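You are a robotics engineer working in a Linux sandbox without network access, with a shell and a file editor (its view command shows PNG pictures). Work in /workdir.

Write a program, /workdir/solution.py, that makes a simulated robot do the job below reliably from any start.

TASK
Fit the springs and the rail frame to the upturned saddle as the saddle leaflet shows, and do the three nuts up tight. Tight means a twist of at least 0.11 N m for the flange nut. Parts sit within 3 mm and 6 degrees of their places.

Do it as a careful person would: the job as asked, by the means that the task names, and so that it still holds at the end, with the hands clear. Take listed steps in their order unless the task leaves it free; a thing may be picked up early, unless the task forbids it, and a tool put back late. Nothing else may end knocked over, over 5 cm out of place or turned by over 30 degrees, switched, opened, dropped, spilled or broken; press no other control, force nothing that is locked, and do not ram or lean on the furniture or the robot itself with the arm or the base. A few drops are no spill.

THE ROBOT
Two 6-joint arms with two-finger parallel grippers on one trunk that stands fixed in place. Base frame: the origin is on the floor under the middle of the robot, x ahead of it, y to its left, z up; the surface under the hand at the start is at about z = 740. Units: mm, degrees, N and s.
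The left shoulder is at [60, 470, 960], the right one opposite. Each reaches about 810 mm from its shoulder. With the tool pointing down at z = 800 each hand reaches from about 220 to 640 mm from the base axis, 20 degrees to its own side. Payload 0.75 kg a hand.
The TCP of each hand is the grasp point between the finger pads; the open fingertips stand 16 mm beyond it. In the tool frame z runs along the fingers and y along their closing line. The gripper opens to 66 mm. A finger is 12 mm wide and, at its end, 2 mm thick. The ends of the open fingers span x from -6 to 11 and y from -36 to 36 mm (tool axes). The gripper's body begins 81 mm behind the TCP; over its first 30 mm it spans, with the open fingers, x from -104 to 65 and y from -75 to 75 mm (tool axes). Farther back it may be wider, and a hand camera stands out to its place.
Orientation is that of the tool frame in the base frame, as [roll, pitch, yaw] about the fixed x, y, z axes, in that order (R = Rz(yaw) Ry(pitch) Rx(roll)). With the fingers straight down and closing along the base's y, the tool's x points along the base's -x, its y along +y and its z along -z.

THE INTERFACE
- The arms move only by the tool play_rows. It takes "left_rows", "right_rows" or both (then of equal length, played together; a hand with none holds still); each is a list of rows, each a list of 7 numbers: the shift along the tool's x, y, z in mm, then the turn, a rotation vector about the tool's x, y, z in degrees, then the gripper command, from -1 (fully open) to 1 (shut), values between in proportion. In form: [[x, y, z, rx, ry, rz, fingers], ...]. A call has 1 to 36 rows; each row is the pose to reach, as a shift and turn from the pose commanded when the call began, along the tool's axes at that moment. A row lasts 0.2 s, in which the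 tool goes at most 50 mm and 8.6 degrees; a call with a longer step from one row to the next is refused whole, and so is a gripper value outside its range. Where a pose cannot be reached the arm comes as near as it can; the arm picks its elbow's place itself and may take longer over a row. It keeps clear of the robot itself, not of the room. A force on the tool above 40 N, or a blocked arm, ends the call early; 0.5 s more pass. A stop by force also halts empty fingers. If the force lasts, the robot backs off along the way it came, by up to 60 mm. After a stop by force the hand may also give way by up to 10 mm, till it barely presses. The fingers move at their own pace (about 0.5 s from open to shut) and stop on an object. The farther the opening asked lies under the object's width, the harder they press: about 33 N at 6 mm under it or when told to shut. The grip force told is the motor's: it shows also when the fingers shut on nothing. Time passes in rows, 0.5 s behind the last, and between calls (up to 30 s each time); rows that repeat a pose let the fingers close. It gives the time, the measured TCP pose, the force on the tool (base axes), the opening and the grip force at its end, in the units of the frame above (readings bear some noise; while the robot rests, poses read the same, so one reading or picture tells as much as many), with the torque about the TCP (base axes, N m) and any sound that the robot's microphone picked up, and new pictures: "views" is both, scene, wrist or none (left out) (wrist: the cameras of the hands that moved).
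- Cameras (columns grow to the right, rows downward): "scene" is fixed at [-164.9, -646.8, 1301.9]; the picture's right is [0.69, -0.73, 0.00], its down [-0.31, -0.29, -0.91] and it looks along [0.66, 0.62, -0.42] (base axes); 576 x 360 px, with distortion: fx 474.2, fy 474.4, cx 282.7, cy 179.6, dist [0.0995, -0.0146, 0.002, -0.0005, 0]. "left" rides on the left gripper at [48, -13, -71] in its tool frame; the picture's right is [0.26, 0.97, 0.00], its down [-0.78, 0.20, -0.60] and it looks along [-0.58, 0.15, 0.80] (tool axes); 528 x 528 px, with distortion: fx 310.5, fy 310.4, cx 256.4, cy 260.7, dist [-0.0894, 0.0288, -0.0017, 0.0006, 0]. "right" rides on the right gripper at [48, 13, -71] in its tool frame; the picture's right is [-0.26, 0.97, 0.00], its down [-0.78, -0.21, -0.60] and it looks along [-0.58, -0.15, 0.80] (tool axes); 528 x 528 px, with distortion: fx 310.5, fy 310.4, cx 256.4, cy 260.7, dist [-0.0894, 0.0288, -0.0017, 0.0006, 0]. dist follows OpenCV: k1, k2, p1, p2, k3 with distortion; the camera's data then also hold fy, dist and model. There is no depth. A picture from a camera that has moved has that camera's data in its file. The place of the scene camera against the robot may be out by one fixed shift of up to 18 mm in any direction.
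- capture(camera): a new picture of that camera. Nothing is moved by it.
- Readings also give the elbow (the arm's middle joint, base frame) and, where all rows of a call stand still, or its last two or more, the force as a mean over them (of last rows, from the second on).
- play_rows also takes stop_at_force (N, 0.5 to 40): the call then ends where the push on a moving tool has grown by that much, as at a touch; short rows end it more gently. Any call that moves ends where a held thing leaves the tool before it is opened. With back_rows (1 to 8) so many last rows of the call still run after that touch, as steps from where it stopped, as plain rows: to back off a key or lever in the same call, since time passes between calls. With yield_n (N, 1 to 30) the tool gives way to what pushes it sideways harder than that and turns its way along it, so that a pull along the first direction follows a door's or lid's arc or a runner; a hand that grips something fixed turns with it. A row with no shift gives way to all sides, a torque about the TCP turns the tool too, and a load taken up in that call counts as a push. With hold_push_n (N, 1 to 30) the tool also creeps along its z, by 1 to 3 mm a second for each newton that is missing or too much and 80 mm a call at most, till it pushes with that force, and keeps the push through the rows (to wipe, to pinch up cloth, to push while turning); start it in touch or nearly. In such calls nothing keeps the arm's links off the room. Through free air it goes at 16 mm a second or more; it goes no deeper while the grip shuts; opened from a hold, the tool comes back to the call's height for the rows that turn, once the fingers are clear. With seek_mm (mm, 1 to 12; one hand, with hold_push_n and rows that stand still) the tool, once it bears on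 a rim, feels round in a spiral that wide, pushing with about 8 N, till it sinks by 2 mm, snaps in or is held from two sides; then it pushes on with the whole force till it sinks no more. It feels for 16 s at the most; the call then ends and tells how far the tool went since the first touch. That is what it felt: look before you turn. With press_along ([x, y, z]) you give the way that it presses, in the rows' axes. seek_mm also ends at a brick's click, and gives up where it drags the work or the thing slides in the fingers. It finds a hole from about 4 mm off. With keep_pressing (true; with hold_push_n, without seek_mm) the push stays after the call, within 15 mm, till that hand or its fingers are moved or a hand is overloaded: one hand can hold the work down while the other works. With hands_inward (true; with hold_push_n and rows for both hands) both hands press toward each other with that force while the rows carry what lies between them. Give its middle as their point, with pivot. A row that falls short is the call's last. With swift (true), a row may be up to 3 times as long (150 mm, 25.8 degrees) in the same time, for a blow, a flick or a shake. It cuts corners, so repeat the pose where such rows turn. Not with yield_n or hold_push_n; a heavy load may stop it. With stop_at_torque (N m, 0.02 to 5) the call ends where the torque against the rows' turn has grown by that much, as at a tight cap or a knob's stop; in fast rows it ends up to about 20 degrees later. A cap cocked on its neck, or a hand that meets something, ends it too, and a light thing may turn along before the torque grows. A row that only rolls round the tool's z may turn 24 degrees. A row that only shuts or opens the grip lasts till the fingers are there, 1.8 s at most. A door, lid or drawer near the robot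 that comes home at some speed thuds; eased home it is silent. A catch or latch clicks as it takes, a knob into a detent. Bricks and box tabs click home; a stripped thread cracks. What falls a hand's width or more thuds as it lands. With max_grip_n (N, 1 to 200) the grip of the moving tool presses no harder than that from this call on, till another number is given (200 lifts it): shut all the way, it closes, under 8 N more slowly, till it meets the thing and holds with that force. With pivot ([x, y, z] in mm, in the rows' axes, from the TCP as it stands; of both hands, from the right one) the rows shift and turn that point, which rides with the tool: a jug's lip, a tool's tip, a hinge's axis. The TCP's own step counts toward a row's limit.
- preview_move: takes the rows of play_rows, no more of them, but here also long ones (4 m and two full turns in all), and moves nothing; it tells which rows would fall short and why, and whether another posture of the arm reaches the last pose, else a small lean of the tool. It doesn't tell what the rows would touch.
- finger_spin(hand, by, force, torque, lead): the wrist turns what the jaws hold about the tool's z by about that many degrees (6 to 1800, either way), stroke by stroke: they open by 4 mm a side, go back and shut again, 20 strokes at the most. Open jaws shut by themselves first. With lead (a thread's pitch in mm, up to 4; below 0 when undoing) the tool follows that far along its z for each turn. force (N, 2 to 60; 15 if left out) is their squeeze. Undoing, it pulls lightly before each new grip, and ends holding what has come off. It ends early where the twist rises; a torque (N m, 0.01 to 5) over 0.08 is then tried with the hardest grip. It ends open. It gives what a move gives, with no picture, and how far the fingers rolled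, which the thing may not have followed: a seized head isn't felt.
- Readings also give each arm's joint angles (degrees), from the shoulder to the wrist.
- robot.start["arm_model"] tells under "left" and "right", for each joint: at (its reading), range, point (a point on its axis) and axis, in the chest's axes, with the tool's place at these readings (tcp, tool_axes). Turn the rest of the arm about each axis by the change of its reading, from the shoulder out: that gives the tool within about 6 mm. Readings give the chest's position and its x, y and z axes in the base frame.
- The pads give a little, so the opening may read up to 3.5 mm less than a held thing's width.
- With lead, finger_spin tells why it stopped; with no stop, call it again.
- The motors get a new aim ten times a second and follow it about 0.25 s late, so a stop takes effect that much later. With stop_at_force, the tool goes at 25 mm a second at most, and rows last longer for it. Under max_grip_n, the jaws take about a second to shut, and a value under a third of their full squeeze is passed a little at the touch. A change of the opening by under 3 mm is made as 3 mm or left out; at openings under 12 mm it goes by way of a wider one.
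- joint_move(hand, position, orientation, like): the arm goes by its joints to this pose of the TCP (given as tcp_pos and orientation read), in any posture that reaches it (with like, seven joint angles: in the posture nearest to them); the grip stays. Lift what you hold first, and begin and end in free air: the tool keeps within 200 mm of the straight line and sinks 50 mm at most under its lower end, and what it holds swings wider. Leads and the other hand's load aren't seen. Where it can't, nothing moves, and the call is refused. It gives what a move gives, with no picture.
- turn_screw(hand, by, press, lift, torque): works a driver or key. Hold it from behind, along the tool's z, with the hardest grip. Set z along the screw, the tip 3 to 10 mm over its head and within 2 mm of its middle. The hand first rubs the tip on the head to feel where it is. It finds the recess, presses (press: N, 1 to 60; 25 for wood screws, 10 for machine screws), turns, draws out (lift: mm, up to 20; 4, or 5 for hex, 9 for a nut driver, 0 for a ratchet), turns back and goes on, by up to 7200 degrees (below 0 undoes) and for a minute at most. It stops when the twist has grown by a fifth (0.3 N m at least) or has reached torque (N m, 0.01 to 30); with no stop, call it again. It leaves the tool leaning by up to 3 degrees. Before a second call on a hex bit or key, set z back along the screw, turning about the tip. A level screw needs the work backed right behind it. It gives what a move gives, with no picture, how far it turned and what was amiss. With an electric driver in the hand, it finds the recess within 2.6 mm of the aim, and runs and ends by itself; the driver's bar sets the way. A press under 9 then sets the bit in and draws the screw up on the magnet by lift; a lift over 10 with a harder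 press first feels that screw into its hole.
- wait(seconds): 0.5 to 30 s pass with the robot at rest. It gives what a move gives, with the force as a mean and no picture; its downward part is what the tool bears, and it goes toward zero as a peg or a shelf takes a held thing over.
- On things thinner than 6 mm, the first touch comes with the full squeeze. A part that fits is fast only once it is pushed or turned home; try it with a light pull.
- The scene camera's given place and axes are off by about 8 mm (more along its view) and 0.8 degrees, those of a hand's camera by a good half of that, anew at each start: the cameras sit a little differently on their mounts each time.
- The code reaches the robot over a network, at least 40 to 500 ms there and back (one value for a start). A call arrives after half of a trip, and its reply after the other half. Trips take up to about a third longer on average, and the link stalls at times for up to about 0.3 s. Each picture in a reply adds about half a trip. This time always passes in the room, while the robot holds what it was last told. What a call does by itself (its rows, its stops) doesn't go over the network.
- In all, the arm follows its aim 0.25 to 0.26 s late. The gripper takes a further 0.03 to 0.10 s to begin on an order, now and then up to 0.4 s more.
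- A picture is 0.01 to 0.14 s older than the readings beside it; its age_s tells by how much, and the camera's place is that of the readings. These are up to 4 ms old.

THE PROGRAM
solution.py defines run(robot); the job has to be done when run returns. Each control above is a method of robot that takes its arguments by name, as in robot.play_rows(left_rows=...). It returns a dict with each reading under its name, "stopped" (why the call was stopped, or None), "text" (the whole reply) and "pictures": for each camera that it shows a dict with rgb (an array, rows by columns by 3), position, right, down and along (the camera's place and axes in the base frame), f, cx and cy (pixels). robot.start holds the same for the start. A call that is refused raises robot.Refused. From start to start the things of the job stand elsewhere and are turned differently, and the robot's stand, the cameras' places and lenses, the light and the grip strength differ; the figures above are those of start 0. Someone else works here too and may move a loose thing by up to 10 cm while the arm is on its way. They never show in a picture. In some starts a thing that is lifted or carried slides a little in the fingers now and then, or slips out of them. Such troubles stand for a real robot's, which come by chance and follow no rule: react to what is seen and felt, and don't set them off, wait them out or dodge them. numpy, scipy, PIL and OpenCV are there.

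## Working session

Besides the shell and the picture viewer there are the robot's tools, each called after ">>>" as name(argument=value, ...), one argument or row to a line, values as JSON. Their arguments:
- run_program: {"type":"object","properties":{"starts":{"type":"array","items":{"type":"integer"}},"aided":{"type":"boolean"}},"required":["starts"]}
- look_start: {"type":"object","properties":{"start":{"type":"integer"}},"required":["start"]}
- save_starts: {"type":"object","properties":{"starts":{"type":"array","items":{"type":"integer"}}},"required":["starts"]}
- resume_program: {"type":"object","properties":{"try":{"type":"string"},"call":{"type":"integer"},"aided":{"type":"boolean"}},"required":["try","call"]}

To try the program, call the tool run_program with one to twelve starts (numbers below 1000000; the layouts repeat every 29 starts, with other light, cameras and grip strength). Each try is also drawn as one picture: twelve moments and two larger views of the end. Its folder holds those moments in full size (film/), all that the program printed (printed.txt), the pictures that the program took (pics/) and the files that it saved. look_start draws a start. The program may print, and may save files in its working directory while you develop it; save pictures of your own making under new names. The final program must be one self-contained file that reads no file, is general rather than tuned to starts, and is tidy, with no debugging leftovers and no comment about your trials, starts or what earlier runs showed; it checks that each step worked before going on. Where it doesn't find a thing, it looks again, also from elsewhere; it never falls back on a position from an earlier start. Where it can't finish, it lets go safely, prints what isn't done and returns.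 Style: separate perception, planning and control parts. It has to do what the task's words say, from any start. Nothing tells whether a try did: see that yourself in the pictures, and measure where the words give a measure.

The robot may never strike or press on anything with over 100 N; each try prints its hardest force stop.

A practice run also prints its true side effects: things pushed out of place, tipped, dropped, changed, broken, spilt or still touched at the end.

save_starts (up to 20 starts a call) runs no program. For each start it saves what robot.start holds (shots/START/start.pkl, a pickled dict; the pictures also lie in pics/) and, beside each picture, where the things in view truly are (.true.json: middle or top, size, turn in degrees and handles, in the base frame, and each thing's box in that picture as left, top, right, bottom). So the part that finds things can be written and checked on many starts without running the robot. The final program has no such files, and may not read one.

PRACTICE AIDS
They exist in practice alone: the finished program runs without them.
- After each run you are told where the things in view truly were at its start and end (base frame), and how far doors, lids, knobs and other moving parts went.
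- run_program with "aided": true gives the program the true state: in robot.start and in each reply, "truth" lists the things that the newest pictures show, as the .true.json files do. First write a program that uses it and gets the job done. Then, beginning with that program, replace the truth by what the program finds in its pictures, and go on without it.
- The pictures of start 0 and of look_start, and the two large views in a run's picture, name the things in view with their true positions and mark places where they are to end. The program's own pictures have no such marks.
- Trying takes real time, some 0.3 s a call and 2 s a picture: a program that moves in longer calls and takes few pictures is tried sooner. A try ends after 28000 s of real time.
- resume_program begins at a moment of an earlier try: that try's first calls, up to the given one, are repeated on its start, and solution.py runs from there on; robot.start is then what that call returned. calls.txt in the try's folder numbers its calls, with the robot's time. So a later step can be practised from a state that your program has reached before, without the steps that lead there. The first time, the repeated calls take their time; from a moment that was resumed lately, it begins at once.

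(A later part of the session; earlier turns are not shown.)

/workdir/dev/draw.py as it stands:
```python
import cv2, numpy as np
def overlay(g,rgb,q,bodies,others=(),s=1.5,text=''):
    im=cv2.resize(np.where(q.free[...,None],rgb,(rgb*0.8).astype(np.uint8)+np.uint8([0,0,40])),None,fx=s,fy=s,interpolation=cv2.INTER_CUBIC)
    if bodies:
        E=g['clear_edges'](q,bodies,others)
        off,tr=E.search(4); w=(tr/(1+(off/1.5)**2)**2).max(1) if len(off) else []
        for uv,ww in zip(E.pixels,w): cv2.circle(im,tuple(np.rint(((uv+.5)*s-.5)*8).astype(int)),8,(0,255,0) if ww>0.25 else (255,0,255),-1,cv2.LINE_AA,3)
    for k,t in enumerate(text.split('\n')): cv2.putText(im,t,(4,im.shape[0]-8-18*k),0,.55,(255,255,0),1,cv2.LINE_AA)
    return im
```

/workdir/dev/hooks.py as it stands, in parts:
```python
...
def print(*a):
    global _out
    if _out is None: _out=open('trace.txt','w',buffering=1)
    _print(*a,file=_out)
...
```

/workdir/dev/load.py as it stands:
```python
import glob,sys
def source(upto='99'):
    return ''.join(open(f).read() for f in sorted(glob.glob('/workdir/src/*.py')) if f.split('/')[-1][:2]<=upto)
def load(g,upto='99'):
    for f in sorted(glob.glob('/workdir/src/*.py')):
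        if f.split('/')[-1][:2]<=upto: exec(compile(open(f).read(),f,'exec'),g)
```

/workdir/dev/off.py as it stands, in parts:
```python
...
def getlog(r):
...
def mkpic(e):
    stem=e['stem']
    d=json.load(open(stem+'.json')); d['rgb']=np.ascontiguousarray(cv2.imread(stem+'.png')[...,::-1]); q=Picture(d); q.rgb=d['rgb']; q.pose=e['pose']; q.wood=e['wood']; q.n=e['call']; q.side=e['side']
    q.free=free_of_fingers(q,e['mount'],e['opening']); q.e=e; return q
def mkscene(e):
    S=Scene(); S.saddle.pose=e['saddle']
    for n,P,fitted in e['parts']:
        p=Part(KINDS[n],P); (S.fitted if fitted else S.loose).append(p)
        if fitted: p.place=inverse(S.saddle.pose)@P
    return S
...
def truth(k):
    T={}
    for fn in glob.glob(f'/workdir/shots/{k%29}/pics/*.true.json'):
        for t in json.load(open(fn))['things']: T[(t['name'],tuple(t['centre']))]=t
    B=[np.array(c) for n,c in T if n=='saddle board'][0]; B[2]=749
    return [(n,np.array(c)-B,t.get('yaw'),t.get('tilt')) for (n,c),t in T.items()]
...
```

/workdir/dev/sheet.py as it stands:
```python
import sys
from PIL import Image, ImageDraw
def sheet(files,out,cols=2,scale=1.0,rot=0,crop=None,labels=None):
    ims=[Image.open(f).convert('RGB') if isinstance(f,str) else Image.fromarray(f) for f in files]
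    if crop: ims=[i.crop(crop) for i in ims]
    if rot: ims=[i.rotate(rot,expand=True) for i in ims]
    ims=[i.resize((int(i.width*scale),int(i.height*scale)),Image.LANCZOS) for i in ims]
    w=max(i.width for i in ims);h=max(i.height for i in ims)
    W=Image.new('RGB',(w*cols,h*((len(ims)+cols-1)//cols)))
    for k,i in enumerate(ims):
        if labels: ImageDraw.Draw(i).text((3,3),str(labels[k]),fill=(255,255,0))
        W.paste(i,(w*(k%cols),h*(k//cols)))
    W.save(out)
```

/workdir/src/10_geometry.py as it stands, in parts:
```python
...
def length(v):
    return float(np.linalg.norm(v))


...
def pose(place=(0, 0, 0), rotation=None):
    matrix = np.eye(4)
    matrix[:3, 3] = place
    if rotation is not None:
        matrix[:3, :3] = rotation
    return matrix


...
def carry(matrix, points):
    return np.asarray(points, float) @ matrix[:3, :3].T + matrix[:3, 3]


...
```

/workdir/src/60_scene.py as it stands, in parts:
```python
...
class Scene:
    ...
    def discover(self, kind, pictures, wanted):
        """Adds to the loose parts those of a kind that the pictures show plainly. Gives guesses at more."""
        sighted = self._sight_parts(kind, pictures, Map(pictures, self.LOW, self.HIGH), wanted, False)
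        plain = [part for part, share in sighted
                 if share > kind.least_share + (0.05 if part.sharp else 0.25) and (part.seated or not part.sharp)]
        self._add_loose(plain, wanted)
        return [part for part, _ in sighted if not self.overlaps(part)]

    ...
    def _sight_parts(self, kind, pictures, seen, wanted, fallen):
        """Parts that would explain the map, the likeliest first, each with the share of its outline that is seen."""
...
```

```bash
cd /workdir && cat dev/off.py; cat > dev/t_disc5.py <<'EOF'
from off import *
for r in sys.argv[1:]:
    L=getlog(r); k=int(r.split('_')[1]); sees=[e for e in L if e['kind']=='see']
    qs=[mkpic(e) for e in sees if not e['parts']][:10]; T=truth(k); t0=time.time()
    S=mkscene(qs[-1].e)
    for kinds,n in zip(Job.LOOKS,(1,2,4,1,1,3)):
        sg=S._sight_parts(kinds[0],qs,Map(qs,S.LOW,S.HIGH),n,False)
        for p,sh in sg[:n+1]:
            c=carry(p.pose,(0,-10,-1)) if p.kind is FRAME else p.middle
            nm,t,yaw,tilt=min(T,key=lambda t:length(t[1]-c))
            plain= sh > p.kind.least_share + (0.05 if p.sharp else 0.25) and (p.seated or not p.sharp)
            if not plain and (length(c-t)<8 or p.kind is FRAME): print(r,p.kind.name,'share %.2f'%sh,'seated',p.seated,np.round(p.pose[:3,3],1),'cos %.3f'%p.pose[2,2],'truth',nm,np.round(t,1),round(tilt),'err %.1f'%length(c-t))
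        S.discover(kinds[0],qs,n)
EOF
cd dev; ls ../runs | grep -E "^02[789]"; timeout 550 python3 t_disc5.py 029_180 029_175 029_196 029_190
```

```text
import sys,time,pickle,json,glob; sys.path.insert(0,'/workdir/dev')
import load; load.load(globals(),'99')
from draw import overlay
from sheet import sheet
from hooks import f
np.set_printoptions(precision=2,suppress=True,linewidth=200)
KINDS={k.name:k for k in (LOWER_CUP,UPPER_CUP,LARGE_SPRING,NOSE_SPRING,FRAME,BRACE,NUT)}
def rundir(r): return sorted(glob.glob(f'/workdir/runs/{r}*'))[-1] if '_' not in r else '/workdir/runs/%s_start%s'%tuple(r.split('_'))
def getlog(r):
    d=rundir(r); fh=open(d+'/log.pkl','rb'); out=[]
    while True:
        try: out.append(pickle.load(fh))
        except Exception: break
    calls=[e['call'] for e in out if e['kind']=='call' and e['args'].get('views')]
    files=sorted(glob.glob(d+'/pics/*t.png'),key=lambda p:int(p.split('/')[-1].split('_')[0]))[-len(calls):]
    M=dict(zip(calls,files))
    for e in out: e['stem']=M.get(e['call'],'')[:-4]
    return out
def mkpic(e):
    stem=e['stem']
    d=json.load(open(stem+'.json')); d['rgb']=np.ascontiguousarray(cv2.imread(stem+'.png')[...,::-1]); q=Picture(d); q.rgb=d['rgb']; q.pose=e['pose']; q.wood=e['wood']; q.n=e['call']; q.side=e['side']
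    q.free=free_of_fingers(q,e['mount'],e['opening']); q.e=e; return q
def mkscene(e):
    S=Scene(); S.saddle.pose=e['saddle']
    for n,P,fitted in e['parts']:
        p=Part(KINDS[n],P); (S.fitted if fitted else S.loose).append(p)
        if fitted: p.place=inverse(S.saddle.pose)@P
    return S
def heldof(e): return [Part(KINDS[e['held']],e['pose']@inverse(e['mount'])@e['hold'])] if e['held'] else []
def pics(r,ns=None): return [mkpic(e) for e in getlog(r) if e['kind']=='see' and (ns is None or e['call'] in ns)]
def truth(k):
    T={}
    for fn in glob.glob(f'/workdir/shots/{k%29}/pics/*.true.json'):
        for t in json.load(open(fn))['things']: T[(t['name'],tuple(t['centre']))]=t
    B=[np.array(c) for n,c in T if n=='saddle board'][0]; B[2]=749
    return [(n,np.array(c)-B,t.get('yaw'),t.get('tilt')) for (n,c),t in T.items()]
def zoom(q,bodies,others,c,r,size=300,text=''):
    d=length(q.eye-c); u=q.project(np.array(c,float)); s=size/(2*310*r/d)
    M=np.array([[s,0,size/2-s*u[0]],[0,s,size/2-s*u[1]]]); im=cv2.warpAffine(q.rgb,M,(size,size),flags=cv2.INTER_CUBIC)
    if bodies:
        E=clear_edges(q,bodies,others); off,tr=E.search(4)
        for k in range(len(off)):
            w=tr[k]/(1+(off[k]/1.5)**2)**2; p=M@np.r_[E.pixels[k],1]
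            cv2.circle(im,tuple(np.rint(p*8).astype(int)),10,(0,255,0) if w.max()>.25 else (255,0,255),-1,cv2.LINE_AA,3)
            if tr[k,0]>0.3: cv2.line(im,tuple(np.rint(p*8).astype(int)),tuple(np.rint(M@np.r_[E.pixels[k]+off[k,0]*E.across[k],1]*8).astype(int)),(255,0,0),1,cv2.LINE_AA,3)
    cv2.putText(im,f'{q.n} d{d:.0f} {text}',(3,14),0,.45,(255,255,0),1,cv2.LINE_AA); return im
def tile(ims,cols,path='/workdir/tmp/a.png'):
    ims=list(ims); ims+=[np.zeros_like(ims[0])]*(-len(ims)%cols)
    cv2.imwrite(path,np.vstack([np.hstack(ims[k:k+cols]) for k in range(0,len(ims),cols)])[...,::-1])
027_start148
027_start153
027_start154
027_start156
027_start158
027_start159
027_start160
027_start164
027_start165
027_start166
027_start170
027_start171
028_start29
028_start30
028_start31
028_start33
028_start35
028_start37
028_start38
028_start40
029_start174
029_start175
029_start176
029_start178
029_start179
029_start180
029_start181
029_start184
029_start186
029_start190
029_start191
029_start196
029_180 rail frame share 0.14 seated False [-145.7 -239.5   14.7] cos 0.974 truth rail frame [ -84. -233.   13.] 12 err 52.7
029_180 rail frame share 0.11 seated False [ 72.8 366.6  32.7] cos 0.997 truth cross brace [ 70. 285.  11.] 0 err 74.5
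029_175 rail frame share 0.69 seated False [-117.4 -262.3   14.3] cos 0.977 truth rail frame [-115. -272.   14.] 12 err 1.4
029_175 rail frame share 0.14 seated False [ 72.2 368.5  34.1] cos 0.998 truth cross brace [ 70. 285.  11.] 0 err 76.7
029_196 rail frame share 0.64 seated False [-105.9 -297.3   12.7] cos 0.974 truth rail frame [ -96. -299.   13.] 13 err 1.0
029_196 rail frame share 0.14 seated False [-159.1 -351.    16.2] cos 0.989 truth rail frame [ -96. -299.   13.] 13 err 72.2
029_196 large spring share 0.54 seated False [-126.5  397.9   -9. ] cos 1.000 truth large coil spring [-127.  397.   21.] 0 err 1.0
029_196 large spring share 0.45 seated False [113.8 -12.    0. ] cos 1.000 truth large coil spring [114. -12.  30.] 0 err 0.2
029_190 rail frame share 0.76 seated False [ -82.7 -340.8   14.6] cos 0.978 truth rail frame [ -73. -343.   14.] 12 err 1.6
029_190 rail frame share 0.09 seated False [-14.2   8.5  37.3] cos 0.996 truth saddle top [-25.   5.  56.] 0 err 23.1
029_190 flange nut share 0.60 seated False [  75.6 -177.5    6. ] cos 0.981 truth flange nut [  75. -177.   13.] 0 err 1.8
```

```bash
cd /workdir && grep -n "seated" src/*.py dev/hooks.py; cat src/70_planning.py
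```

```text
src/40_kit.py:208:    def seated(self):
src/60_scene.py:186:                 if share > kind.least_share + (0.05 if part.sharp else 0.25) and (part.seated or not part.sharp)]
src/70_planning.py:289:        if cost + 3 * part.seated < best_cost:
src/70_planning.py:290:            best_cost, best = cost + 3 * part.seated, Move(*route)
# ======================================================================================
# Planning: where the tool goes
# ======================================================================================

DOWN = np.diag([-1.0, 1.0, -1.0])
LEAST_ELBOW = 24.0


def tool_at(tip, yaw, pitch=0.0):
    """The tool with its fingertips at a point, pointing down and by `pitch` toward `yaw`."""
    rotation = spin(2, yaw) @ spin(1, -pitch) @ DOWN
    return pose(tip - rotation @ FINGERTIP, rotation)


def raised(poses, height):
    return pose((0, 0, height)) @ poses


def excess(values, scale):
    return (np.maximum(values, 0) / scale) ** 2


def strain(arm, tools):
    """How awkward a pose, or each of a stack of poses, is for an arm: 0 is easy, infinite out of reach."""
    joints = arm.joints_for(tools)
    room = np.minimum(joints - arm.linkage.low, arm.linkage.high - joints)
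    _, _, elbow, forearm, wrist, roll = joints.T
    on_base = inverse(arm.errors.base) @ tools
    corners = on_base[..., :3, :3] @ arm.hand.corners.T + on_base[..., :3, 3:]
    off_stand = np.maximum(corners[..., 0, :] - STAND_FRONT, corners[..., 2, :] - STAND_TOP).min(-1)
    reachable = (elbow > LEAST_ELBOW) & (wrist > 14) & (room.min(-1) > 4) & (np.abs(forearm) < 110) & (off_stand > 10)
    cost = excess(45 - elbow, 20) + excess(40 - wrist, 15) + excess(30 - room[..., 5], 25) + (roll / 150) ** 2
    return np.where(reachable, cost + excess(28 - off_stand, 10), np.inf)


def outward(arm, point):
    return bearing(np.subtract(point, arm.shoulder))


def viewpoint(arm, point, distance, turn_by=0.0, lean=-5.0):
    """A pose from which the hand's camera sees the point well clear of the fingers."""
    def option(pitch):
        rotation = tool_at(np.zeros(3), outward(arm, point) + turn_by, pitch)[:3, :3]
        tool = pose(point - rotation @ (arm.mount[:3, 3] * (1, 0, 1) + distance * unit((-0.36, 0, 0.93))), rotation)
        return strain(arm, tool) + ((pitch - lean) / 20) ** 2, tool

    cost, tool = min((option(pitch) for pitch in range(-10, 46, 5)), key=lambda entry: entry[0])
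    return tool if np.isfinite(cost) else None


def straight_path(arm, start, end):
    """Joint angles along a straight line of the fingertips. The wrist turns the way its joints allow."""
    first, last = arm.joints_for(start), arm.joints_for(end)
    tips = carry(start, FINGERTIP), carry(end, FINGERTIP)
    count = 2 + int(max(length(tips[1] - tips[0]) / 8, np.abs(last - first).max() / 2))
    twist = twist_between(start, end)
    path = []
    for share in np.linspace(0, 1, count):
        blend = first + share * (last - first)
        near = length(twist[3:]) < 20 and abs(last[5] - first[5]) < 90
        rotation = turn(share * twist[3:]) @ start[:3, :3] if near else arm.tool_for(blend)[:3, :3]
        joints = arm.joints_for(pose(tips[0] + share * (tips[1] - tips[0]) - rotation @ FINGERTIP, rotation))
        usable = np.abs(joints - blend)[3:].max() < 45 and joints[2] > 12 and abs(joints[5]) < 174
        if not usable:
            return [first + share * (last - first) for share in np.linspace(0, 1, count)]
        path.append(joints)
    return path


def paced(linkage, path, step, swing_step):
    """The path cut into rows of at most so many mm and degrees, with a soft start and end."""
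    tools = [linkage.tool(joints) for joints in path]
    twists = np.array([twist_between(a, b) for a, b in zip(tools, tools[1:])])
    costs = np.maximum(np.linalg.norm(twists[:, :3], axis=1) / step, np.linalg.norm(twists[:, 3:], axis=1) / swing_step)
    marks = np.r_[0, np.cumsum(costs + 1e-9)]
    speeds = next(speeds for speeds in (np.minimum(np.minimum(0.45 * np.arange(1, n + 1), 0.3 * np.arange(n, 0, -1)), 1)
                                        for n in itertools.count(1)) if speeds.sum() >= marks[-1])
    stops = np.cumsum(speeds) / speeds.sum() * marks[-1]
    return np.array([np.interp(stops, marks, column) for column in np.transpose(path)]).T


# ======================================================================================
# Planning: grips, room for the hand, and ways over the obstacles
# ======================================================================================

TIP_HALF_WIDTH = 5.5


def finger_points(corners, opening):
    return np.concatenate([(corners + shift) * mirror for mirror, shift in finger_frames(opening)])


def clearance(hand, tool, openings, balls, between=np.False_):
    """The least gap from the hand to the balls. The fingers ignore those under them or marked as `between`."""
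    local = carry(inverse(tool), balls[:, :3])
    gaps = [hull.distance(local) - balls[:, 3] for hull in hand.hulls]
    lowest = carry(tool, finger_points(FINGER_CORNERS[0], openings[0]))[:, 2].min()
    outer = (balls[:, 2] + balls[:, 3] > lowest - 0.8) & ~between
    for opening in openings:
        folded = np.c_[local[outer, 0], np.abs(local[outer, 1]) - opening / 2, local[outer, 2]]
        gaps += [hull.distance(folded) - balls[outer, 3] for hull in FINGER_HULLS]
    return float(np.concatenate(gaps + [[100.0]]).min())


def floor_gaps(tools, opening):
    """How high the fingers and the hand's body are over the board or the table, for each of a stack of poses."""
    def gaps(points):
        points = points @ tools[:, :3, :3].transpose(0, 2, 1) + tools[:, None, :3, 3]
        return (points[..., 2] - floor_height(points)).min(1)

    return gaps(finger_points(FINGER_CORNERS[0], opening)), gaps(np.r_[HANDS["left"].corners, HANDS["right"].corners])


def pinch(point, yaw, pitch):
    """The tool with the lowest corner of its fingertips level with a point between them."""
    return tool_at(point + TIP_HALF_WIDTH * abs(np.sin(np.radians(pitch))) * Z_AXIS, yaw, pitch)


class Grips:
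    """The ways to take a kind of part, as tool poses in its frame.

    spots: where it may be pinched, each with a cost. Grips of one family hold the part alike; `flats` are
    the yaws at which the fingers can close on it; leaning fingers reach `past` the spot.
    """

    def __init__(self, kind, width, spots, yaws=range(0, 360, 15), pitches=range(0, 41, 5), flats=None, own=None, past=0):
        self.width, self.opening = width, width + (18 if kind.evidence == "coil" else 12)
        tools, costs, families, usable = [], [], [], []
        for (index, (point, cost)), yaw, pitch in itertools.product(enumerate(spots), yaws, pitches):
            tool = pinch(point, yaw, pitch) @ pose(past * abs(np.sin(np.radians(pitch))) * Z_AXIS)
            if own is None or min(clearance(hand, tool, (width, self.opening), own) for hand in HANDS.values()) > 1:
                tools.append(tool)
                costs.append(cost + min((pitch / 25) ** 2, 3.0) + (2.5 if past and pitch < -5 else 0.0))
                families.append((index, pitch, yaw % kind.period if kind.period > 60 else 0))
                usable.append(flats is None or yaw in flats)
        self.tools, self.costs, self.usable = np.array(tools), np.array(costs), np.array(usable)
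        self.family = np.unique(families, axis=0, return_inverse=True)[1].ravel()

    def best_of_families(self, costs):
        best = np.full((self.family.max() + 1, len(costs)), np.inf)
        np.minimum.at(best, self.family, costs.T)
        return best.T


class Berth:
    """A pose at which a part is taken or left, going straight up or down by `rise`.

    costs: of each grip for each arm; taking, leaving: the least of each family for each arm.
    """

    def __init__(self, arms, part, where, rise=40.0, grips=None):
        self.arms, self.part, self.where, self.grips = arms, part, where, grips or GRIPS[part.kind]
        self.tools, self.examined = where @ self.grips.tools, False
        fingers, body = floor_gaps(self.tools, self.grips.opening)
        low = np.where((body > 4) & (fingers > -1), excess(14 - body, 5), np.inf)
        askew = excess(np.abs(self.tools[:, 2, 1]) - 0.15, 0.12)        # one finger higher than the other
        self._set_costs(np.array([strain(arm, self.tools) + strain(arm, raised(self.tools, rise)) for arm in arms])
                        + low + askew + self.grips.costs / 2)

    def _set_costs(self, costs):
        self.costs, self.taking_costs = costs, np.where(self.grips.usable, costs, np.inf)
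        self.leaving, self.taking = (self.grips.best_of_families(each) for each in (costs, self.taking_costs))

    def examine(self, scene):
        """Counts the want of room for the hand, and failures of like grips, into the costs."""
        kind, openings, balls = self.part.kind, (self.grips.width, self.grips.opening), scene.obstacles(but=self.part)
        apart = np.linalg.norm(balls[:, :2] - self.where[:2, 3], axis=1)
        near = (apart < 230) & (balls[:, 2] + balls[:, 3] > self.where[2, 3] - 25)
        beneath = apart[near] < (kind.radius + 3 if kind.period <= 60 and self.where[2, 2] > 0.7 else 0)
        balls, crowding = balls[near], np.full(self.costs.shape, np.inf)
        for which, index in np.argwhere(self.costs < min(self.costs.min() + 8, 15)):
            hand, tool = self.arms[which].hand, self.tools[index]
            gap = min(clearance(hand, raised(tool, z), openings, balls, beneath) for z in (0, 14))
            failures = sum(arm is self.arms[which] and length(twist_between(tool, failed) / (40, 40, 40, 22, 22, 22)) < 1
                           for arm, failed in scene.shunned)
            crowding[which, index] = excess(12 - gap, 5) + excess(2 - gap, 1) + 2 * failures if gap > -1.5 else np.inf
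        self._set_costs(self.costs + crowding)
        self.examined = True
        return self

    def grip(self, costs, family):
        return self.grips.tools[np.argmin(np.where(self.grips.family == family, costs, np.inf))]


def on_axis(*levels):
    return [(z * Z_AXIS, cost) for z, cost in levels]


SPRING_PITCHES = [*range(-40, 66, 5), 80, 90]
GRIPS = {
    LOWER_CUP: Grips(LOWER_CUP, 42, on_axis((-3.5, 0), (0.4, 2))),
    UPPER_CUP: Grips(UPPER_CUP, 42, on_axis((2, 0))),
    LARGE_SPRING: Grips(LARGE_SPRING, 39, on_axis((34, 0), (44, 1)), pitches=SPRING_PITCHES, past=5),
    NOSE_SPRING: Grips(NOSE_SPRING, 23.5, on_axis((20, 0), (31, 1)), range(0, 360, 10), SPRING_PITCHES, past=5),
    BRACE: Grips(BRACE, 16, on_axis((-3.5, 0), (0.4, 2)), (0, 180), range(-20, 46, 5)),
    NUT: Grips(NUT, NUT_FLATS, on_axis((3.5, 0)), pitches=range(0, 31, 5), flats=range(30, 360, 60)),
    FRAME: Grips(FRAME, 28.8, [(TUBE * (1, 1, 0) + z * Z_AXIS, cost) for z, cost in ((6, 0), (14.5, 0.5))],
                 range(0, 360, 10), range(-15, 41, 5), own=np.c_[Body(FRAME.solids[:-1], np.eye(4)).surface()])}
TIPPING_GRIPS = {
    LOWER_CUP: Grips(LOWER_CUP, 42, on_axis((-3.5, 0), (0.4, 2)), pitches=(-40, -35)),
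    UPPER_CUP: Grips(UPPER_CUP, 42, on_axis((2, 0)), pitches=(-40, -35)),
    NUT: Grips(NUT, 18, on_axis((-3.3, 0)), range(0, 360, 10), (55, 60, 65, 70, 140, 145, 150), past=6.5)}


class Move:
    """The best way for one arm to carry a part from one berth to another."""

    def __init__(self, source, target):
        totals = source.taking + target.leaving
        which, self.family = np.unravel_index(np.argmin(totals), totals.shape)
        self.arm, self.source, self.target = source.arms[which], source, target
        self.grip = source.grip(source.taking_costs[which], self.family)
        self.goal = self.goal_at(target)

    def goal_at(self, berth):
        """The part's pose at a berth; a round part may be turned to suit the arm."""
        return berth.where @ berth.grip(berth.costs[berth.arms.index(self.arm)], self.family) @ inverse(self.grip)


def free_poses(scene, part, attitudes, margin, count):
    """Some poses, with these attitudes, at which the part has nothing but the board beneath it and around it."""
    skyline, outline = Skyline(scene.obstacles(but=part), margin), part.at(np.eye(4)).surface()[0][::3]

    def free(where):
        points = carry(where, outline)
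        return (np.all(np.abs(points[:, :2]) < BOARD_HALF + 4 - margin) and not floor_height(points).any()
                and skyline.shortfall(points * (1, 1, 0)) <= margin)

    poses = [shifted(attitude, (x, y, 0)) for attitude in attitudes for x in range(-132, 133, 12) for y in range(-340, 341, 17)]
    shuffled = (poses[index] for index in np.random.default_rng(0).permutation(len(poses)))
    return itertools.islice(filter(free, shuffled), count)


def rests(scene, source):
    """Berths on free parts of the board where the part from a berth can be set down."""
    part, kind = source.part, source.part.kind
    yaws = range(0, kind.period, 20) if kind.period > 60 else [0]
    groups = [[flat_pose(0, 0, 0, yaw) @ (FRAME_LYING if kind is FRAME else np.eye(4)) for yaw in yaws]]
    if part.lying and not part.sharp:
        groups.append([tilted(kind, (0, 0, kind.radius), 90, yaw) for yaw in range(0, 360, 30)])
    return [Berth(source.arms, part, where, grips=source.grips)
            for attitudes in groups for where in free_poses(scene, part, attitudes, 8.0, 120)]


def cheapest_route(scene, layers):
    """The cost and the berths of the cheapest route through one berth of each layer."""
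    for _ in range(25):
        costs, routes = np.zeros(len(layers[-1])), [[berth] for berth in layers[-1]]
        for here, there in reversed(list(zip(layers, layers[1:]))):
            onward = np.array([berth.leaving.ravel() for berth in there]) + costs[:, None]
            totals = np.array([berth.taking.ravel() for berth in here]) + onward.min(0)
            nexts = onward.argmin(0)[totals.argmin(1)]
            costs, routes = totals.min(1), [[berth] + routes[index] for berth, index in zip(here, nexts)]
        route = routes[costs.argmin()]
        if np.isinf(costs.min()) or all(berth.examined for berth in route):
            return costs.min(), route
        for berth in {berth for berth in route if not berth.examined}:
            berth.examine(scene)
    return cheapest_route(scene, [[berth for berth in layer if berth.examined] for layer in layers])


def plan_move(scene, arms, parts, where, rise):
    """The first move that brings one of the parts toward a pose, and whether it gets there; None if none does."""
    detour, best_cost, best = 4.0, np.inf, None
    ends = [([Berth(arms, part, start).examine(scene) for start in part.like_poses()],
             [Berth(arms, part, where, rise).examine(scene)]) for part in parts]
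    for stops in range(3):
        for sources, targets in ends:
            if best_cost > detour * stops + 1.5:
                between = [rests(scene, sources[0])] * stops if stops else []
                cost, route = cheapest_route(scene, [sources, *between, targets]) if all(between) else (np.inf, None)
                if cost + detour * stops < best_cost:
                    best_cost, best = cost + detour * stops, (Move(*route[:2]), stops == 0)
    return best


def plan_tipping(scene, arms, parts):
    """The best move to turn one of the parts over; None if there is none.

    A hand that leans back pinches its flange, swings forward as far as the board allows and lets it go aslant.
    """
    best_cost, best = np.inf, None
    for part in parts:
        tilt, height = (max(angle_between(part.pose[:3, 2], Z_AXIS) - 88, 10), 16) if part.kind is NUT else (112, 40)
        attitudes = [tilted(part.kind, (0, 0, height), tilt, yaw) for yaw in range(0, 360, 20)]
        source, *targets = [Berth(arms, part, where, grips=TIPPING_GRIPS[part.kind])
                            for where in [part.pose, *free_poses(scene, part, attitudes, 20.0, 300)]]
        cost, route = cheapest_route(scene, [[source.examine(scene)], targets]) if targets else (np.inf, None)
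        if cost + 3 * part.seated < best_cost:
            best_cost, best = cost + 3 * part.seated, Move(*route)
    return best


class Strokes:
    """The best way to turn a nut: an arm whose hand leans by `pitch` and swings clockwise from `first` to `last`."""

    DEPTH, SPARE, OPENING = 4.0, 12, 27.0       # the fingertips over the nut's foot; spare yaw at both ends

    def __init__(self, scene, arms, nut):
        self.cost, balls = np.inf, scene.obstacles(but=nut)
        foot = nut.pose[:3, 3] - (NUT_SEATS - NUT_SLIDES) * Z_AXIS
        beneath = np.linalg.norm(balls[:, :2] - foot[:2], axis=1) < 15
        for arm, pitch in itertools.product(arms, range(0, 40, 3)):
            yaws = outward(arm, foot) + np.arange(168, -169, -6)
            tools = np.array([pinch(foot + self.DEPTH * Z_AXIS, yaw, pitch) for yaw in yaws])
            costs = np.maximum(strain(arm, tools), strain(arm, raised(tools, 20)))
            for index in np.flatnonzero(np.isfinite(costs)):
                costs[index] += excess(6 - clearance(arm.hand, tools[index], (self.OPENING,), balls, beneath), 2)
            for sweep in (60, 120, 180, 240, 300):
                windows = np.lib.stride_tricks.sliding_window_view(costs, (sweep + 2 * self.SPARE) // 6 + 1).max(1)
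                cost = windows.min() + 240 / sweep + (pitch / 20) ** 2 + pitch * sweep / 1500
                if cost < self.cost:
                    self.cost, self.arm, self.pitch = cost, arm, pitch
                    self.first = yaws[windows.argmin()] - self.SPARE
                    self.last = self.first - sweep


class Skyline:
    """The height of whatever stands within a margin of each place."""

    CELL, LOW, SHAPE = 4.0, np.array([-420.0, -720.0]), (220, 360)

    def __init__(self, balls, margin, least=0.0):
        heights = np.full(self.SHAPE, least, np.float32)
        np.maximum.at(heights, self._cells(balls), balls[:, 2] + balls[:, 3])
        size = 2 * int((margin + 6) / self.CELL) + 1
        self.heights = cv2.dilate(heights, cv2.getStructuringElement(cv2.MORPH_ELLIPSE, (size, size))) + margin

    def _cells(self, points):
        return tuple(np.clip(np.rint((points[:, :2] - self.LOW) / self.CELL).astype(int), 0, np.array(self.SHAPE) - 1).T)

    def shortfall(self, points):
        return float((self.heights[self._cells(points)] - points[:, 2]).max())


def hand_points(hand, opening):
    """Points all over the lower side of the hand."""
    def edges(corners):
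        return np.concatenate([along(a, b, 14) for a, b in itertools.combinations(corners, 2)] + [corners])

    return np.concatenate([finger_points(edges(corners), opening) for corners in FINGER_CORNERS]
                          + [edges(corners) for corners in hand.pieces])


def way_over(arm, end, balls, margin):
    """Joint angles from where the arm is to a pose, arching over the obstacles with what it holds."""
    points = hand_points(arm.hand, arm.opening)
    if arm.held:
        points = np.r_[points, arm.held.at(arm.hold).surface()[0]]
    tools = np.array([arm.tool_for(joints) for joints in straight_path(arm, arm.tool, end)])
    skyline = Skyline(balls, margin, LARGE_SPRING.height - 5)
    heights = np.array([tool[2, 3] + max(skyline.shortfall(carry(tool, points)), 0) for tool in tools])
    heights = np.minimum(np.maximum.accumulate(heights), np.maximum.accumulate(heights[::-1])[::-1])
    run = np.r_[0, np.cumsum(np.linalg.norm(np.diff(tools[:, :2, 3], axis=0), axis=1))]
    heights = np.maximum(heights, (heights - 1.5 * np.abs(run[:, None] - run)).max(1))
    tools = [within_reach(arm, raised(tool, height - tool[2, 3])) for tool, height in zip(tools, heights)]
    return [arm.joints, *(arm.joints_for(tool) for tool in tools), arm.joints_for(end)]


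def within_reach(arm, tool):
    """The pose, leaned outward about the fingertips as far as the arm needs to reach it."""
    tip = carry(tool, FINGERTIP)
    axis = np.cross(unit((tip - arm.shoulder) * (1, 1, 0)), Z_AXIS)
    leaned = (turned_about(tool, tip, angle * axis) for angle in range(0, 40))
    return next((option for option in leaned if arm.joints_for(option)[2] > LEAST_ELBOW - 4), tool)
```

```bash
cd /workdir && cat src/80_arm.py src/85_handling.py
```

```text
# ======================================================================================
# Control: one arm
# ======================================================================================


class Setback(Exception):
    """A step did not go as planned."""


def grip_for(opening):
    return float(np.clip(1 - 2 * opening / FULL_OPENING, -1, 1))


class Lag:
    """How far each joint stays behind its aim: by its sag, and by its friction while it moves."""

    SPREAD, SCATTER, MOST = 0.15, 0.2, 0.6

    def __init__(self):
        self.bias, self.doubt = np.zeros(6), np.full(6, self.SPREAD ** 2)
        self.borne, self.astray = np.zeros(6), False

    def sag(self, joints):
        upper, hand = np.cos(np.radians([joints[1], joints[1] + joints[2] + joints[4]]))
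        return self.bias - self.borne + (0, -0.4 - 1.1 * upper, -0.37, 0, -0.33 * hand, 0)

    @staticmethod
    def friction(joints):
        return np.array([0.1, 0.4 + 0.5 * np.cos(np.radians(joints[1])), 0.33, 0.09, 0.17, 0.07])

    def moved(self, change):
        """What was learnt holds near one posture only."""
        kept = np.exp(-length(change[:5]) / 80)
        self.bias, self.doubt = kept * self.bias, kept ** 2 * self.doubt + (1 - kept ** 2) * self.SPREAD ** 2

    def learn(self, aim, joints, heading):
        surprise, friction = aim - joints - self.sag(joints), self.friction(joints)
        surprise -= np.where(heading != 0, heading * friction, np.clip(surprise, -friction - 0.2, friction + 0.2))
        gain = self.doubt / (self.doubt + self.SCATTER ** 2)
        self.bias = np.clip(self.bias + gain * np.clip(surprise, -0.8, 0.8), -self.MOST, self.MOST)
        self.doubt = np.where(heading != 0, 1 - gain, 1) * self.doubt + 0.05 ** 2

    def taken_over(self, joints):
        """After a stop the robot takes the measured pose for its aim, and bears the sag by itself."""
        self.borne, self.astray = self.borne + self.sag(joints), True


class Arm:
    """Moves an arm to true poses on the board, in spite of its friction and its false readings."""

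    def __init__(self, robot, side, scene):
        self.robot, self.side, self.scene = robot, side, scene
        self.linkage, self.hand = Linkage(robot.start, side), HANDS[side]
        self.mount, self.finger_views, self.wood = MOUNTS[side], [], 0.4
        self.errors, self.oriented = ArmErrors(self.linkage, self.mount, np.eye(4)), False
        self.joints = self.linkage.solve(read_pose(robot.start, side))
        self.lag, self.grip, self.held, self.hold = Lag(), -1.0, None, None
        self.aim = self.joints + self.lag.sag(self.joints)
        self._read(robot.start)

    # ---- poses

    @property
    def tool(self):
        return self.tool_for(self.joints)

    @property
    def tip(self):
        return carry(self.tool, FINGERTIP)

    @property
    def shoulder(self):
        return carry(self.errors.base, self.linkage.shoulder)

    @property
    def twist(self):
        """The torque against a clockwise turn of the hand, in N m."""
        return -float(np.dot(self.reply[self.side + "_torque"], self.linkage.tool(self.joints)[:3, 2]))

    def tool_for(self, joints):
        return self.errors.camera(joints) @ inverse(self.mount)

    def joints_for(self, tool):
        return self.errors.joints_for(tool @ self.mount)

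    # ---- calls

    def _call(self, control, **arguments):
        try:
            self._read(getattr(self.robot, control)(**arguments))
        except self.robot.Refused as refusal:
            raise Setback(f"the {self.side} arm refused a move: {refusal}") from None

    def _read(self, reply):
        joints = self.linkage.solve(read_pose(reply, self.side))
        self.errors.moved(joints - self.joints)
        self.reply, self.joints = reply, joints
        self.opening = float(reply[self.side + "_opening"])

    def _play(self, aims, **options):
        """Sends joint aims as rows. Tells whether all were played."""
        origin = inverse(self.linkage.tool(self.aim))
        steps = [origin @ self.linkage.tool(aim) for aim in aims]
        rows = [[*map(float, step[:3, 3]), *map(float, rotvec_of(step)), self.grip] for step in steps]
        self._call("play_rows", **{self.side + "_rows": rows}, **options)
        whole = not self.reply["stopped"] and "out of reach" not in self.reply["text"]
        self.aim = np.array(aims[-1])
        if not whole:
            self.aim = self.joints.copy()
            self.lag.taken_over(self.joints)
        return whole

    def jump(self, tool):
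        """Goes by the joints through free air; after that the motors' aim is known exactly."""
        joints = self.joints_for(tool)
        aim = joints + Lag().sag(joints)
        target = self.linkage.tool(aim)
        angles = Rotation.from_matrix(target[:3, :3]).as_euler("xyz", degrees=True)
        self._call("joint_move", hand=self.side, position=target[:3, 3].tolist(), orientation=angles.tolist(),
                   like=[float(angle) for angle in self.reply[self.side + "_joint angles"]])
        self.lag, self.aim = Lag(), aim

    def follow(self, path, step=30.0, swing_step=6.2, opening=None, look=False, learn=True, **options):
        """Follows joint angles, leading each joint by its friction, and then lets the friction go slack.

        The fingers go to `opening` first. Tells whether the arm got to the end.
        """
        rows = paced(self.linkage, path, step, swing_step)
        self.lag.moved(rows[-1] - self.joints)
        heading, mark, aims = np.zeros(6), self.joints, []
        if opening is not None:
            self.grip, aims = grip_for(opening), [self.aim]
        for joints in rows:
            moving = np.abs(joints - mark) > 0.04
            heading, mark = np.where(moving, np.sign(joints - mark), heading), np.where(moving, joints, mark)
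            aims.append(joints + self.lag.sag(joints) + heading * self.lag.friction(joints))
        arrival = aims[-1]
        aims += [arrival, arrival, rows[-1] + self.lag.sag(rows[-1])]
        pieces = np.array_split(aims, 1 + (len(aims) - 1) // 36)
        for piece in pieces:
            views = {"views": "wrist"} if look and piece is pieces[-1] else {}
            if not self._play(piece, **views, **options):
                return False
        if learn:
            self.lag.learn(arrival, self.joints, heading)
        return True

    def _proceed(self, path, options):
        if not self.follow(path, **options):
            raise Setback(f"the {self.side} arm was stopped on its way")
        return self.see() if options.get("look") else None

    def go(self, tool, **options):
        """Goes along a straight line."""
        path = straight_path(self, self.tool, tool)
        if np.abs(path[-1] - path[0]).max() > 100:
            raise Setback(f"the {self.side} arm would have to swing round close to the work")
        return self._proceed(path, options)

    def travel(self, tool, margin=20.0, **options):
        """Goes to a pose over whatever is in the way."""
        return self._proceed(way_over(self, tool, self.scene.obstacles(), margin), options)

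    def rise(self, height, look=False):
        """Goes up into free air, and there regains a known aim if that was lost."""
        astray = self.lag.astray
        picture = self.go(within_reach(self, raised(self.tool, height)), step=12, learn=False, look=look and not astray)
        if astray:
            self.jump(self.tool)
        return self.look() if look and astray else picture

    def _joint_slopes(self, point):
        """For each joint, how far a point of the hand shifts per degree, and the joint's axis."""
        _, points, axes = self.linkage.chain(self.joints + self.errors.offset)
        points, axes = carry(self.errors.base, points), axes @ self.errors.base[:3, :3].T
        return np.radians(np.cross(axes, point - points)), axes

    def _move_joints(self, change, **options):
        return self._proceed([self.joints, self.joints + change], {"look": True, "learn": False, **options})

    def nudge(self, point, shift, twist=0.0):
        """Shifts a point of the hand a little sideways by the wrist alone, whose friction is least."""
        shifts, axes = self._joint_slopes(point)
        change = np.linalg.lstsq(np.c_[shifts[3:, :2], axes[3:, 2]].T, np.r_[shift[:2], twist], rcond=None)[0]
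        return self._move_joints(np.r_[0, 0, 0, np.clip(change, -3, 3)])

    def dip_way(self, point):
        """Where a point of the hand goes for each mm of a dip."""
        shift = self._joint_slopes(point)[0][1]
        return shift / -shift[2]

    def dip(self, point, depth):
        """Lowers a point of the hand by the shoulder alone, so that it keeps to one arc however the joint sticks."""
        return self._move_joints(np.eye(6)[1] * depth / -self._joint_slopes(point)[0][1, 2], step=3)

    def turn_on(self, change):
        """Moves the joints' aim on by a change, whatever holds them back."""
        return self._play([self.aim + change] * 2)

    def set_opening(self, opening):
        self.grip = grip_for(opening)
        self._play([self.aim])

    # ---- seeing

    def picture(self):
        """The picture of the last reply, at the pose that the readings suggest."""
        picture = Picture(self.reply["pictures"][self.side])
        if self.opening > 60 and self.held is None and len(self.finger_views) < 6:
            self.finger_views.append((copy.copy(picture), self.opening))
            self.mount = fit_mount(self.side, self.finger_views)
        picture.pose = self.errors.camera(self.joints)
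        picture.free = free_of_fingers(picture, self.mount, self.opening)
        return picture

    def see(self):
        """The picture of the last reply, placed by what it shows of the board."""
        picture, errors = self.picture(), self.errors
        fit = self.scene.locate_camera(picture, errors.spread(self.joints), self._held_before)
        if fit.count > 150 and fit.share < 0.36:
            errors = errors.doubting_base(10, 3)
            fit = self.scene.locate_camera(picture, errors.spread(self.joints), self._held_before)
            if fit.share < 0.45:
                self.oriented = False
                raise Setback("the board is not where it was")
        if fit.share >= 0.36 and fit.support > 25:
            self.errors, picture.pose = errors, fit.pose
            errors.learn(self.joints, fit)
            self.scene.follow_saddle(fit)
        self.scene.judge_wood(picture, self.wood)
        self.wood = picture.wood
        return picture

    def _held_before(self, camera):
        return [self.held.at(camera @ inverse(self.mount) @ self.hold)] if self.held else []

    def look(self, place=True):
        self._play([self.aim], views="wrist")
        return self.see() if place else None

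    def find_board(self):
        """Looks for the saddle in the last picture, with no knowledge of where the board is."""
        picture, best = self.picture(), None
        picture.pose = self.linkage.tool(self.joints) @ self.mount
        for _, saddle in saddle_guesses(picture):
            errors = ArmErrors(self.linkage, self.mount, self.scene.saddle.pose @ inverse(saddle)).doubting_base(10, 5)
            picture.pose = errors.camera(self.joints)
            fit = self.scene.locate_camera(picture, errors.spread(self.joints))
            if fit.share > 0.52 and fit.support > (best[0].support if best else 160):
                best = fit, errors
        if best:
            self.errors, self.oriented = best[1], True
            self.errors.learn(self.joints, best[0])


# ======================================================================================
# Control: taking a part and putting it in its place
# ======================================================================================


class Handling:
    """One arm's work on one part, along a planned move."""

    # How far a part may sit off in the fingers, along and about the tool's axes: as taken, and after a slide.
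    # A slide cannot be seen on a spring, which looks the same a coil further on, or on the small nut.
    USUAL_PLAY = [(1.0, 0.4, 1.0, 1.0, 2.5, 1.0), (3.0, 0.5, 3.0, 1.5, 8.0, 3.0)]
    PLAY = {NUT: [(0.6, 0.4, 0.5, 1.0, 1.0, 1.0)],
            **dict.fromkeys((LARGE_SPRING, NOSE_SPRING), [(0.3, 0.4, 0.3, 0.8, 0.3, 0.3)])}

    def __init__(self, move):
        self.move, self.arm, self.scene, self.part = move, move.arm, move.arm.scene, move.source.part
        self.kind, self.grips = self.part.kind, move.source.grips
        self.steady_hold, self.anchor, self.place = None, None, None
        self.aimed = move.source.where @ move.grip      # the tool's pose at the berth in hand

    # ---- taking

    def take(self):
        arm, part, grip = self.arm, self.part, self.move.grip
        part.pose = self.move.source.where
        arm.grip = -1.0
        self._resight(arm.travel(within_reach(arm, self._before_grip(55)), 25, look=True), 4.0)
        arm.grip = grip_for(self.grips.opening)
        cover = part.surface()[0][:, 2].max() - carry(part.pose @ grip, FINGERTIP)[2]
        self._resight(arm.go(self._before_grip(np.clip(cover + 5, 10, 18)), step=15, look=True), 1.5, close=True)
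        target = part.pose @ grip
        for attempt in range(3):
            arm.go(target, step=8, learn=attempt == 0)
            if length((inverse(target) @ arm.tool)[:3, 3] * (0.8, 0.5, 1)) < 1.5:
                break
        arm.set_opening(0)
        self.scene.loose.remove(part)
        arm.held, arm.hold = part, inverse(arm.tool) @ part.pose
        arm.hold[1, 3] = inverse(grip)[1, 3]
        self.steady_hold = arm.hold
        self._check_grip()
        self._find_in_hand(arm.rise(30, look=True))

    def _before_grip(self, distance):
        """The tool that far from its grip: along the part's own axis if it stands, even aslant, else straight above."""
        way = self.part.pose[:3, 2] if self.part.pose[2, 2] > 0.7 else Z_AXIS
        return shifted(self.part.pose @ self.move.grip, distance * way)

    def _resight(self, picture, doubt, close=False):
        fit = self.scene.pin_down(self.part, [picture], doubt)
        standing_spring = not self.part.sharp and not self.part.lying
        if fit.share < self.part.least_share - 0.1 * (close and standing_spring):
            raise Setback(f"the {self.kind.name} is not where it was")
        if self.part.sharp or standing_spring or unit(fit.pose[:3, 3] - picture.eye)[2] < -0.75:
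            self.part.pose = fit.pose

    @property
    def gripped(self):
        return self.arm.held is self.part and -4.5 < self.arm.opening - self.grips.width < 3.0

    def _check_grip(self):
        if not self.gripped:
            raise Setback(f"the {self.kind.name} is not held rightly")

    def _find_in_hand(self, picture):
        """Measures how the part sits in the fingers, also if it has slid. Tells whether it was seen there."""
        arm = self.arm
        self._check_grip()
        tool = picture.pose @ inverse(arm.mount)
        where = tool @ nudged(arm.hold, 0.5 * twist_between(arm.hold, self.steady_hold))

        def fit_within(sigmas):
            spread = np.kron(np.eye(2), tool[:3, :3]) * sigmas
            spread[:3] += np.radians(np.cross(spread[3:].T, where[:3, 3] - carry(tool, FINGERTIP))).T
            return fit_body(self.part.at(where), [picture], self.scene.bodies(), spread)

        fits = [fit_within(sigmas) for sigmas in self.PLAY.get(self.kind, self.USUAL_PLAY)]
        near, wide = fits[0], fits[-1]
        if wide.share > max(near.share + 0.12, self.kind.least_share) and wide.support > near.support:
            arm.hold = self.steady_hold = inverse(tool) @ wide.pose
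        elif near.share > 0.8 * self.kind.least_share:
            arm.hold = inverse(tool) @ near.pose
        return max(near.share, wide.share) > 0.7 * self.kind.least_share

    # ---- putting

    def put_on(self, step):
        """Puts the part on the saddle and lets go. Gives a picture of the place."""
        self._head_for(self.scene.saddle, self.move.goal, step.gates[0] - step.drop + 18)
        step.tried = True
        for gate in step.gates:
            self._thread(gate - step.drop)
        self._lower(4.0)
        self._let_go()
        self.scene.saddle_touched()
        return self.arm.rise(35, look=True)

    def set_down(self, goal):
        """Stands the part on the board."""
        self._head_for(self.scene.board, goal, 40)
        self._align(9, 4.0)
        self._lower(1.0)
        self._let_go()
        self.scene.loose.append(self.part)
        self._resight(self.arm.rise(45, look=True), 2.0)

    def tip_out(self):
        """Lets the part go aslant just over the board, so that it falls on its other side."""
        self._head_for(self.scene.board, self.move.goal, 30)
        self.arm.go(self._tool_for(0), step=10)
        self._let_go()
        self.arm.rise(45)

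    def _head_for(self, anchor, goal, height):
        self.anchor, self.place = anchor, inverse(anchor.pose) @ goal
        self.place = pose(self.place[:3, 3], turn(swing(self.place[:3, 2], Z_AXIS) * (anchor is self.scene.saddle))
                          @ self.place[:3, :3])
        self.aimed = goal @ self.move.grip
        self.arm.travel(self._tool_for(height * Z_AXIS), 12)

    def _goal(self, shift):
        return shifted(self.anchor.pose @ self.place, shift)

    def _tool_for(self, shift):
        return within_reach(self.arm, self._goal(shift) @ inverse(self.arm.hold))

    @property
    def _where(self):
        return self.arm.tool @ self.arm.hold

    @property
    def _offset(self):
        """Of the held part from its place."""
        return self._where[:3, 3] - self._goal(0)[:3, 3]

    @property
    def _height(self):
        """Over its place, of whichever eye of the held part is the last to get onto its stud."""
        eyes = np.array(EYES.get(self.kind, [(0, 0, 0)]), float)
        return float(np.max((carry(self._where, eyes) - carry(self._goal(0), eyes))[:, 2] + eyes[:, 2]))

    def _align(self, height, tolerance, line=lambda height: height * Z_AXIS):
        """Brings the part to about a height over its place, and there onto a line that leads to it."""
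        arm = self.arm
        picture = arm.go(self._tool_for(line(height)), step=10, look=True)
        for tries_left in range(5, -1, -1):
            self._find_in_hand(picture)
            miss = twist_between(self._where, self._goal(line(self._offset[2])))
            twist = miss[5] if self.kind.period > 60 else 0.0
            posed = -2.5 < self._offset[2] - height < 4 and length(miss[3:5]) < 3
            if (posed and length(np.r_[miss[:2], twist]) < tolerance) or not tries_left:
                break
            if posed and length(miss[:2]) < 4:
                picture = arm.nudge(self._where[:3, 3], miss[:3], twist)
            else:
                picture = arm.go(self._tool_for(line(height)), step=10, look=True)
        if length(miss[:2]) > tolerance + 3:
            raise Setback(f"the {self.kind.name} cannot be brought over its place")

    def _thread(self, gate):
        """Gets the part over what it meets at the height `gate`, trying round about if it does not go."""
        arm, ahead = self.arm, bearing(-self.arm.tool[:3, 0])
        tolerance, search, passed, play = (0.7, 1.1, 3.5, 4.5) if self.part.sharp else (1.2, 2.2, 2.3, 7.0)
        for aside in [np.zeros(3)] + [search * spin(2, ahead + angle)[:, 0] for angle in (0, 180, 60, 240, 120, 300)]:
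            way = arm.dip_way(self._goal(gate * Z_AXIS)[:3, 3])
            self._align(gate + 4.5, tolerance, lambda height: aside + (gate - 1) * Z_AXIS + (gate - 1 - height) * way)
            seen = self._dip(self._height - gate + 9)
            if seen and -passed <= self._height - gate < -1.2:
                seen = self._dip(8)
            if seen and self._height < gate - passed and length(self._offset[:2]) < play:
                return
            arm.rise(gate + 8 - self._offset[2])
        raise Setback(f"the {self.kind.name} does not go onto its stud")

    def _dip(self, depth):
        self.scene.saddle_touched()
        return self._find_in_hand(self.arm.dip(self._where[:3, 3], depth))

    def _lower(self, slack):
        """Lowers the part to its place, pushing a little more if it stops short."""
        for push in (0, 4):
            if self._offset[2] > slack * (0.5 if push == 0 else 1):
                self.scene.saddle_touched()
                self._find_in_hand(self.arm.go(self._tool_for(-push * Z_AXIS), step=6, learn=False, look=True))

    def _let_go(self):
        arm = self.arm
        self.part.pose = self._where
        arm.follow([arm.joints, arm.joints], learn=False)
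        arm.set_opening(self.grips.opening)
        arm.held = None
```

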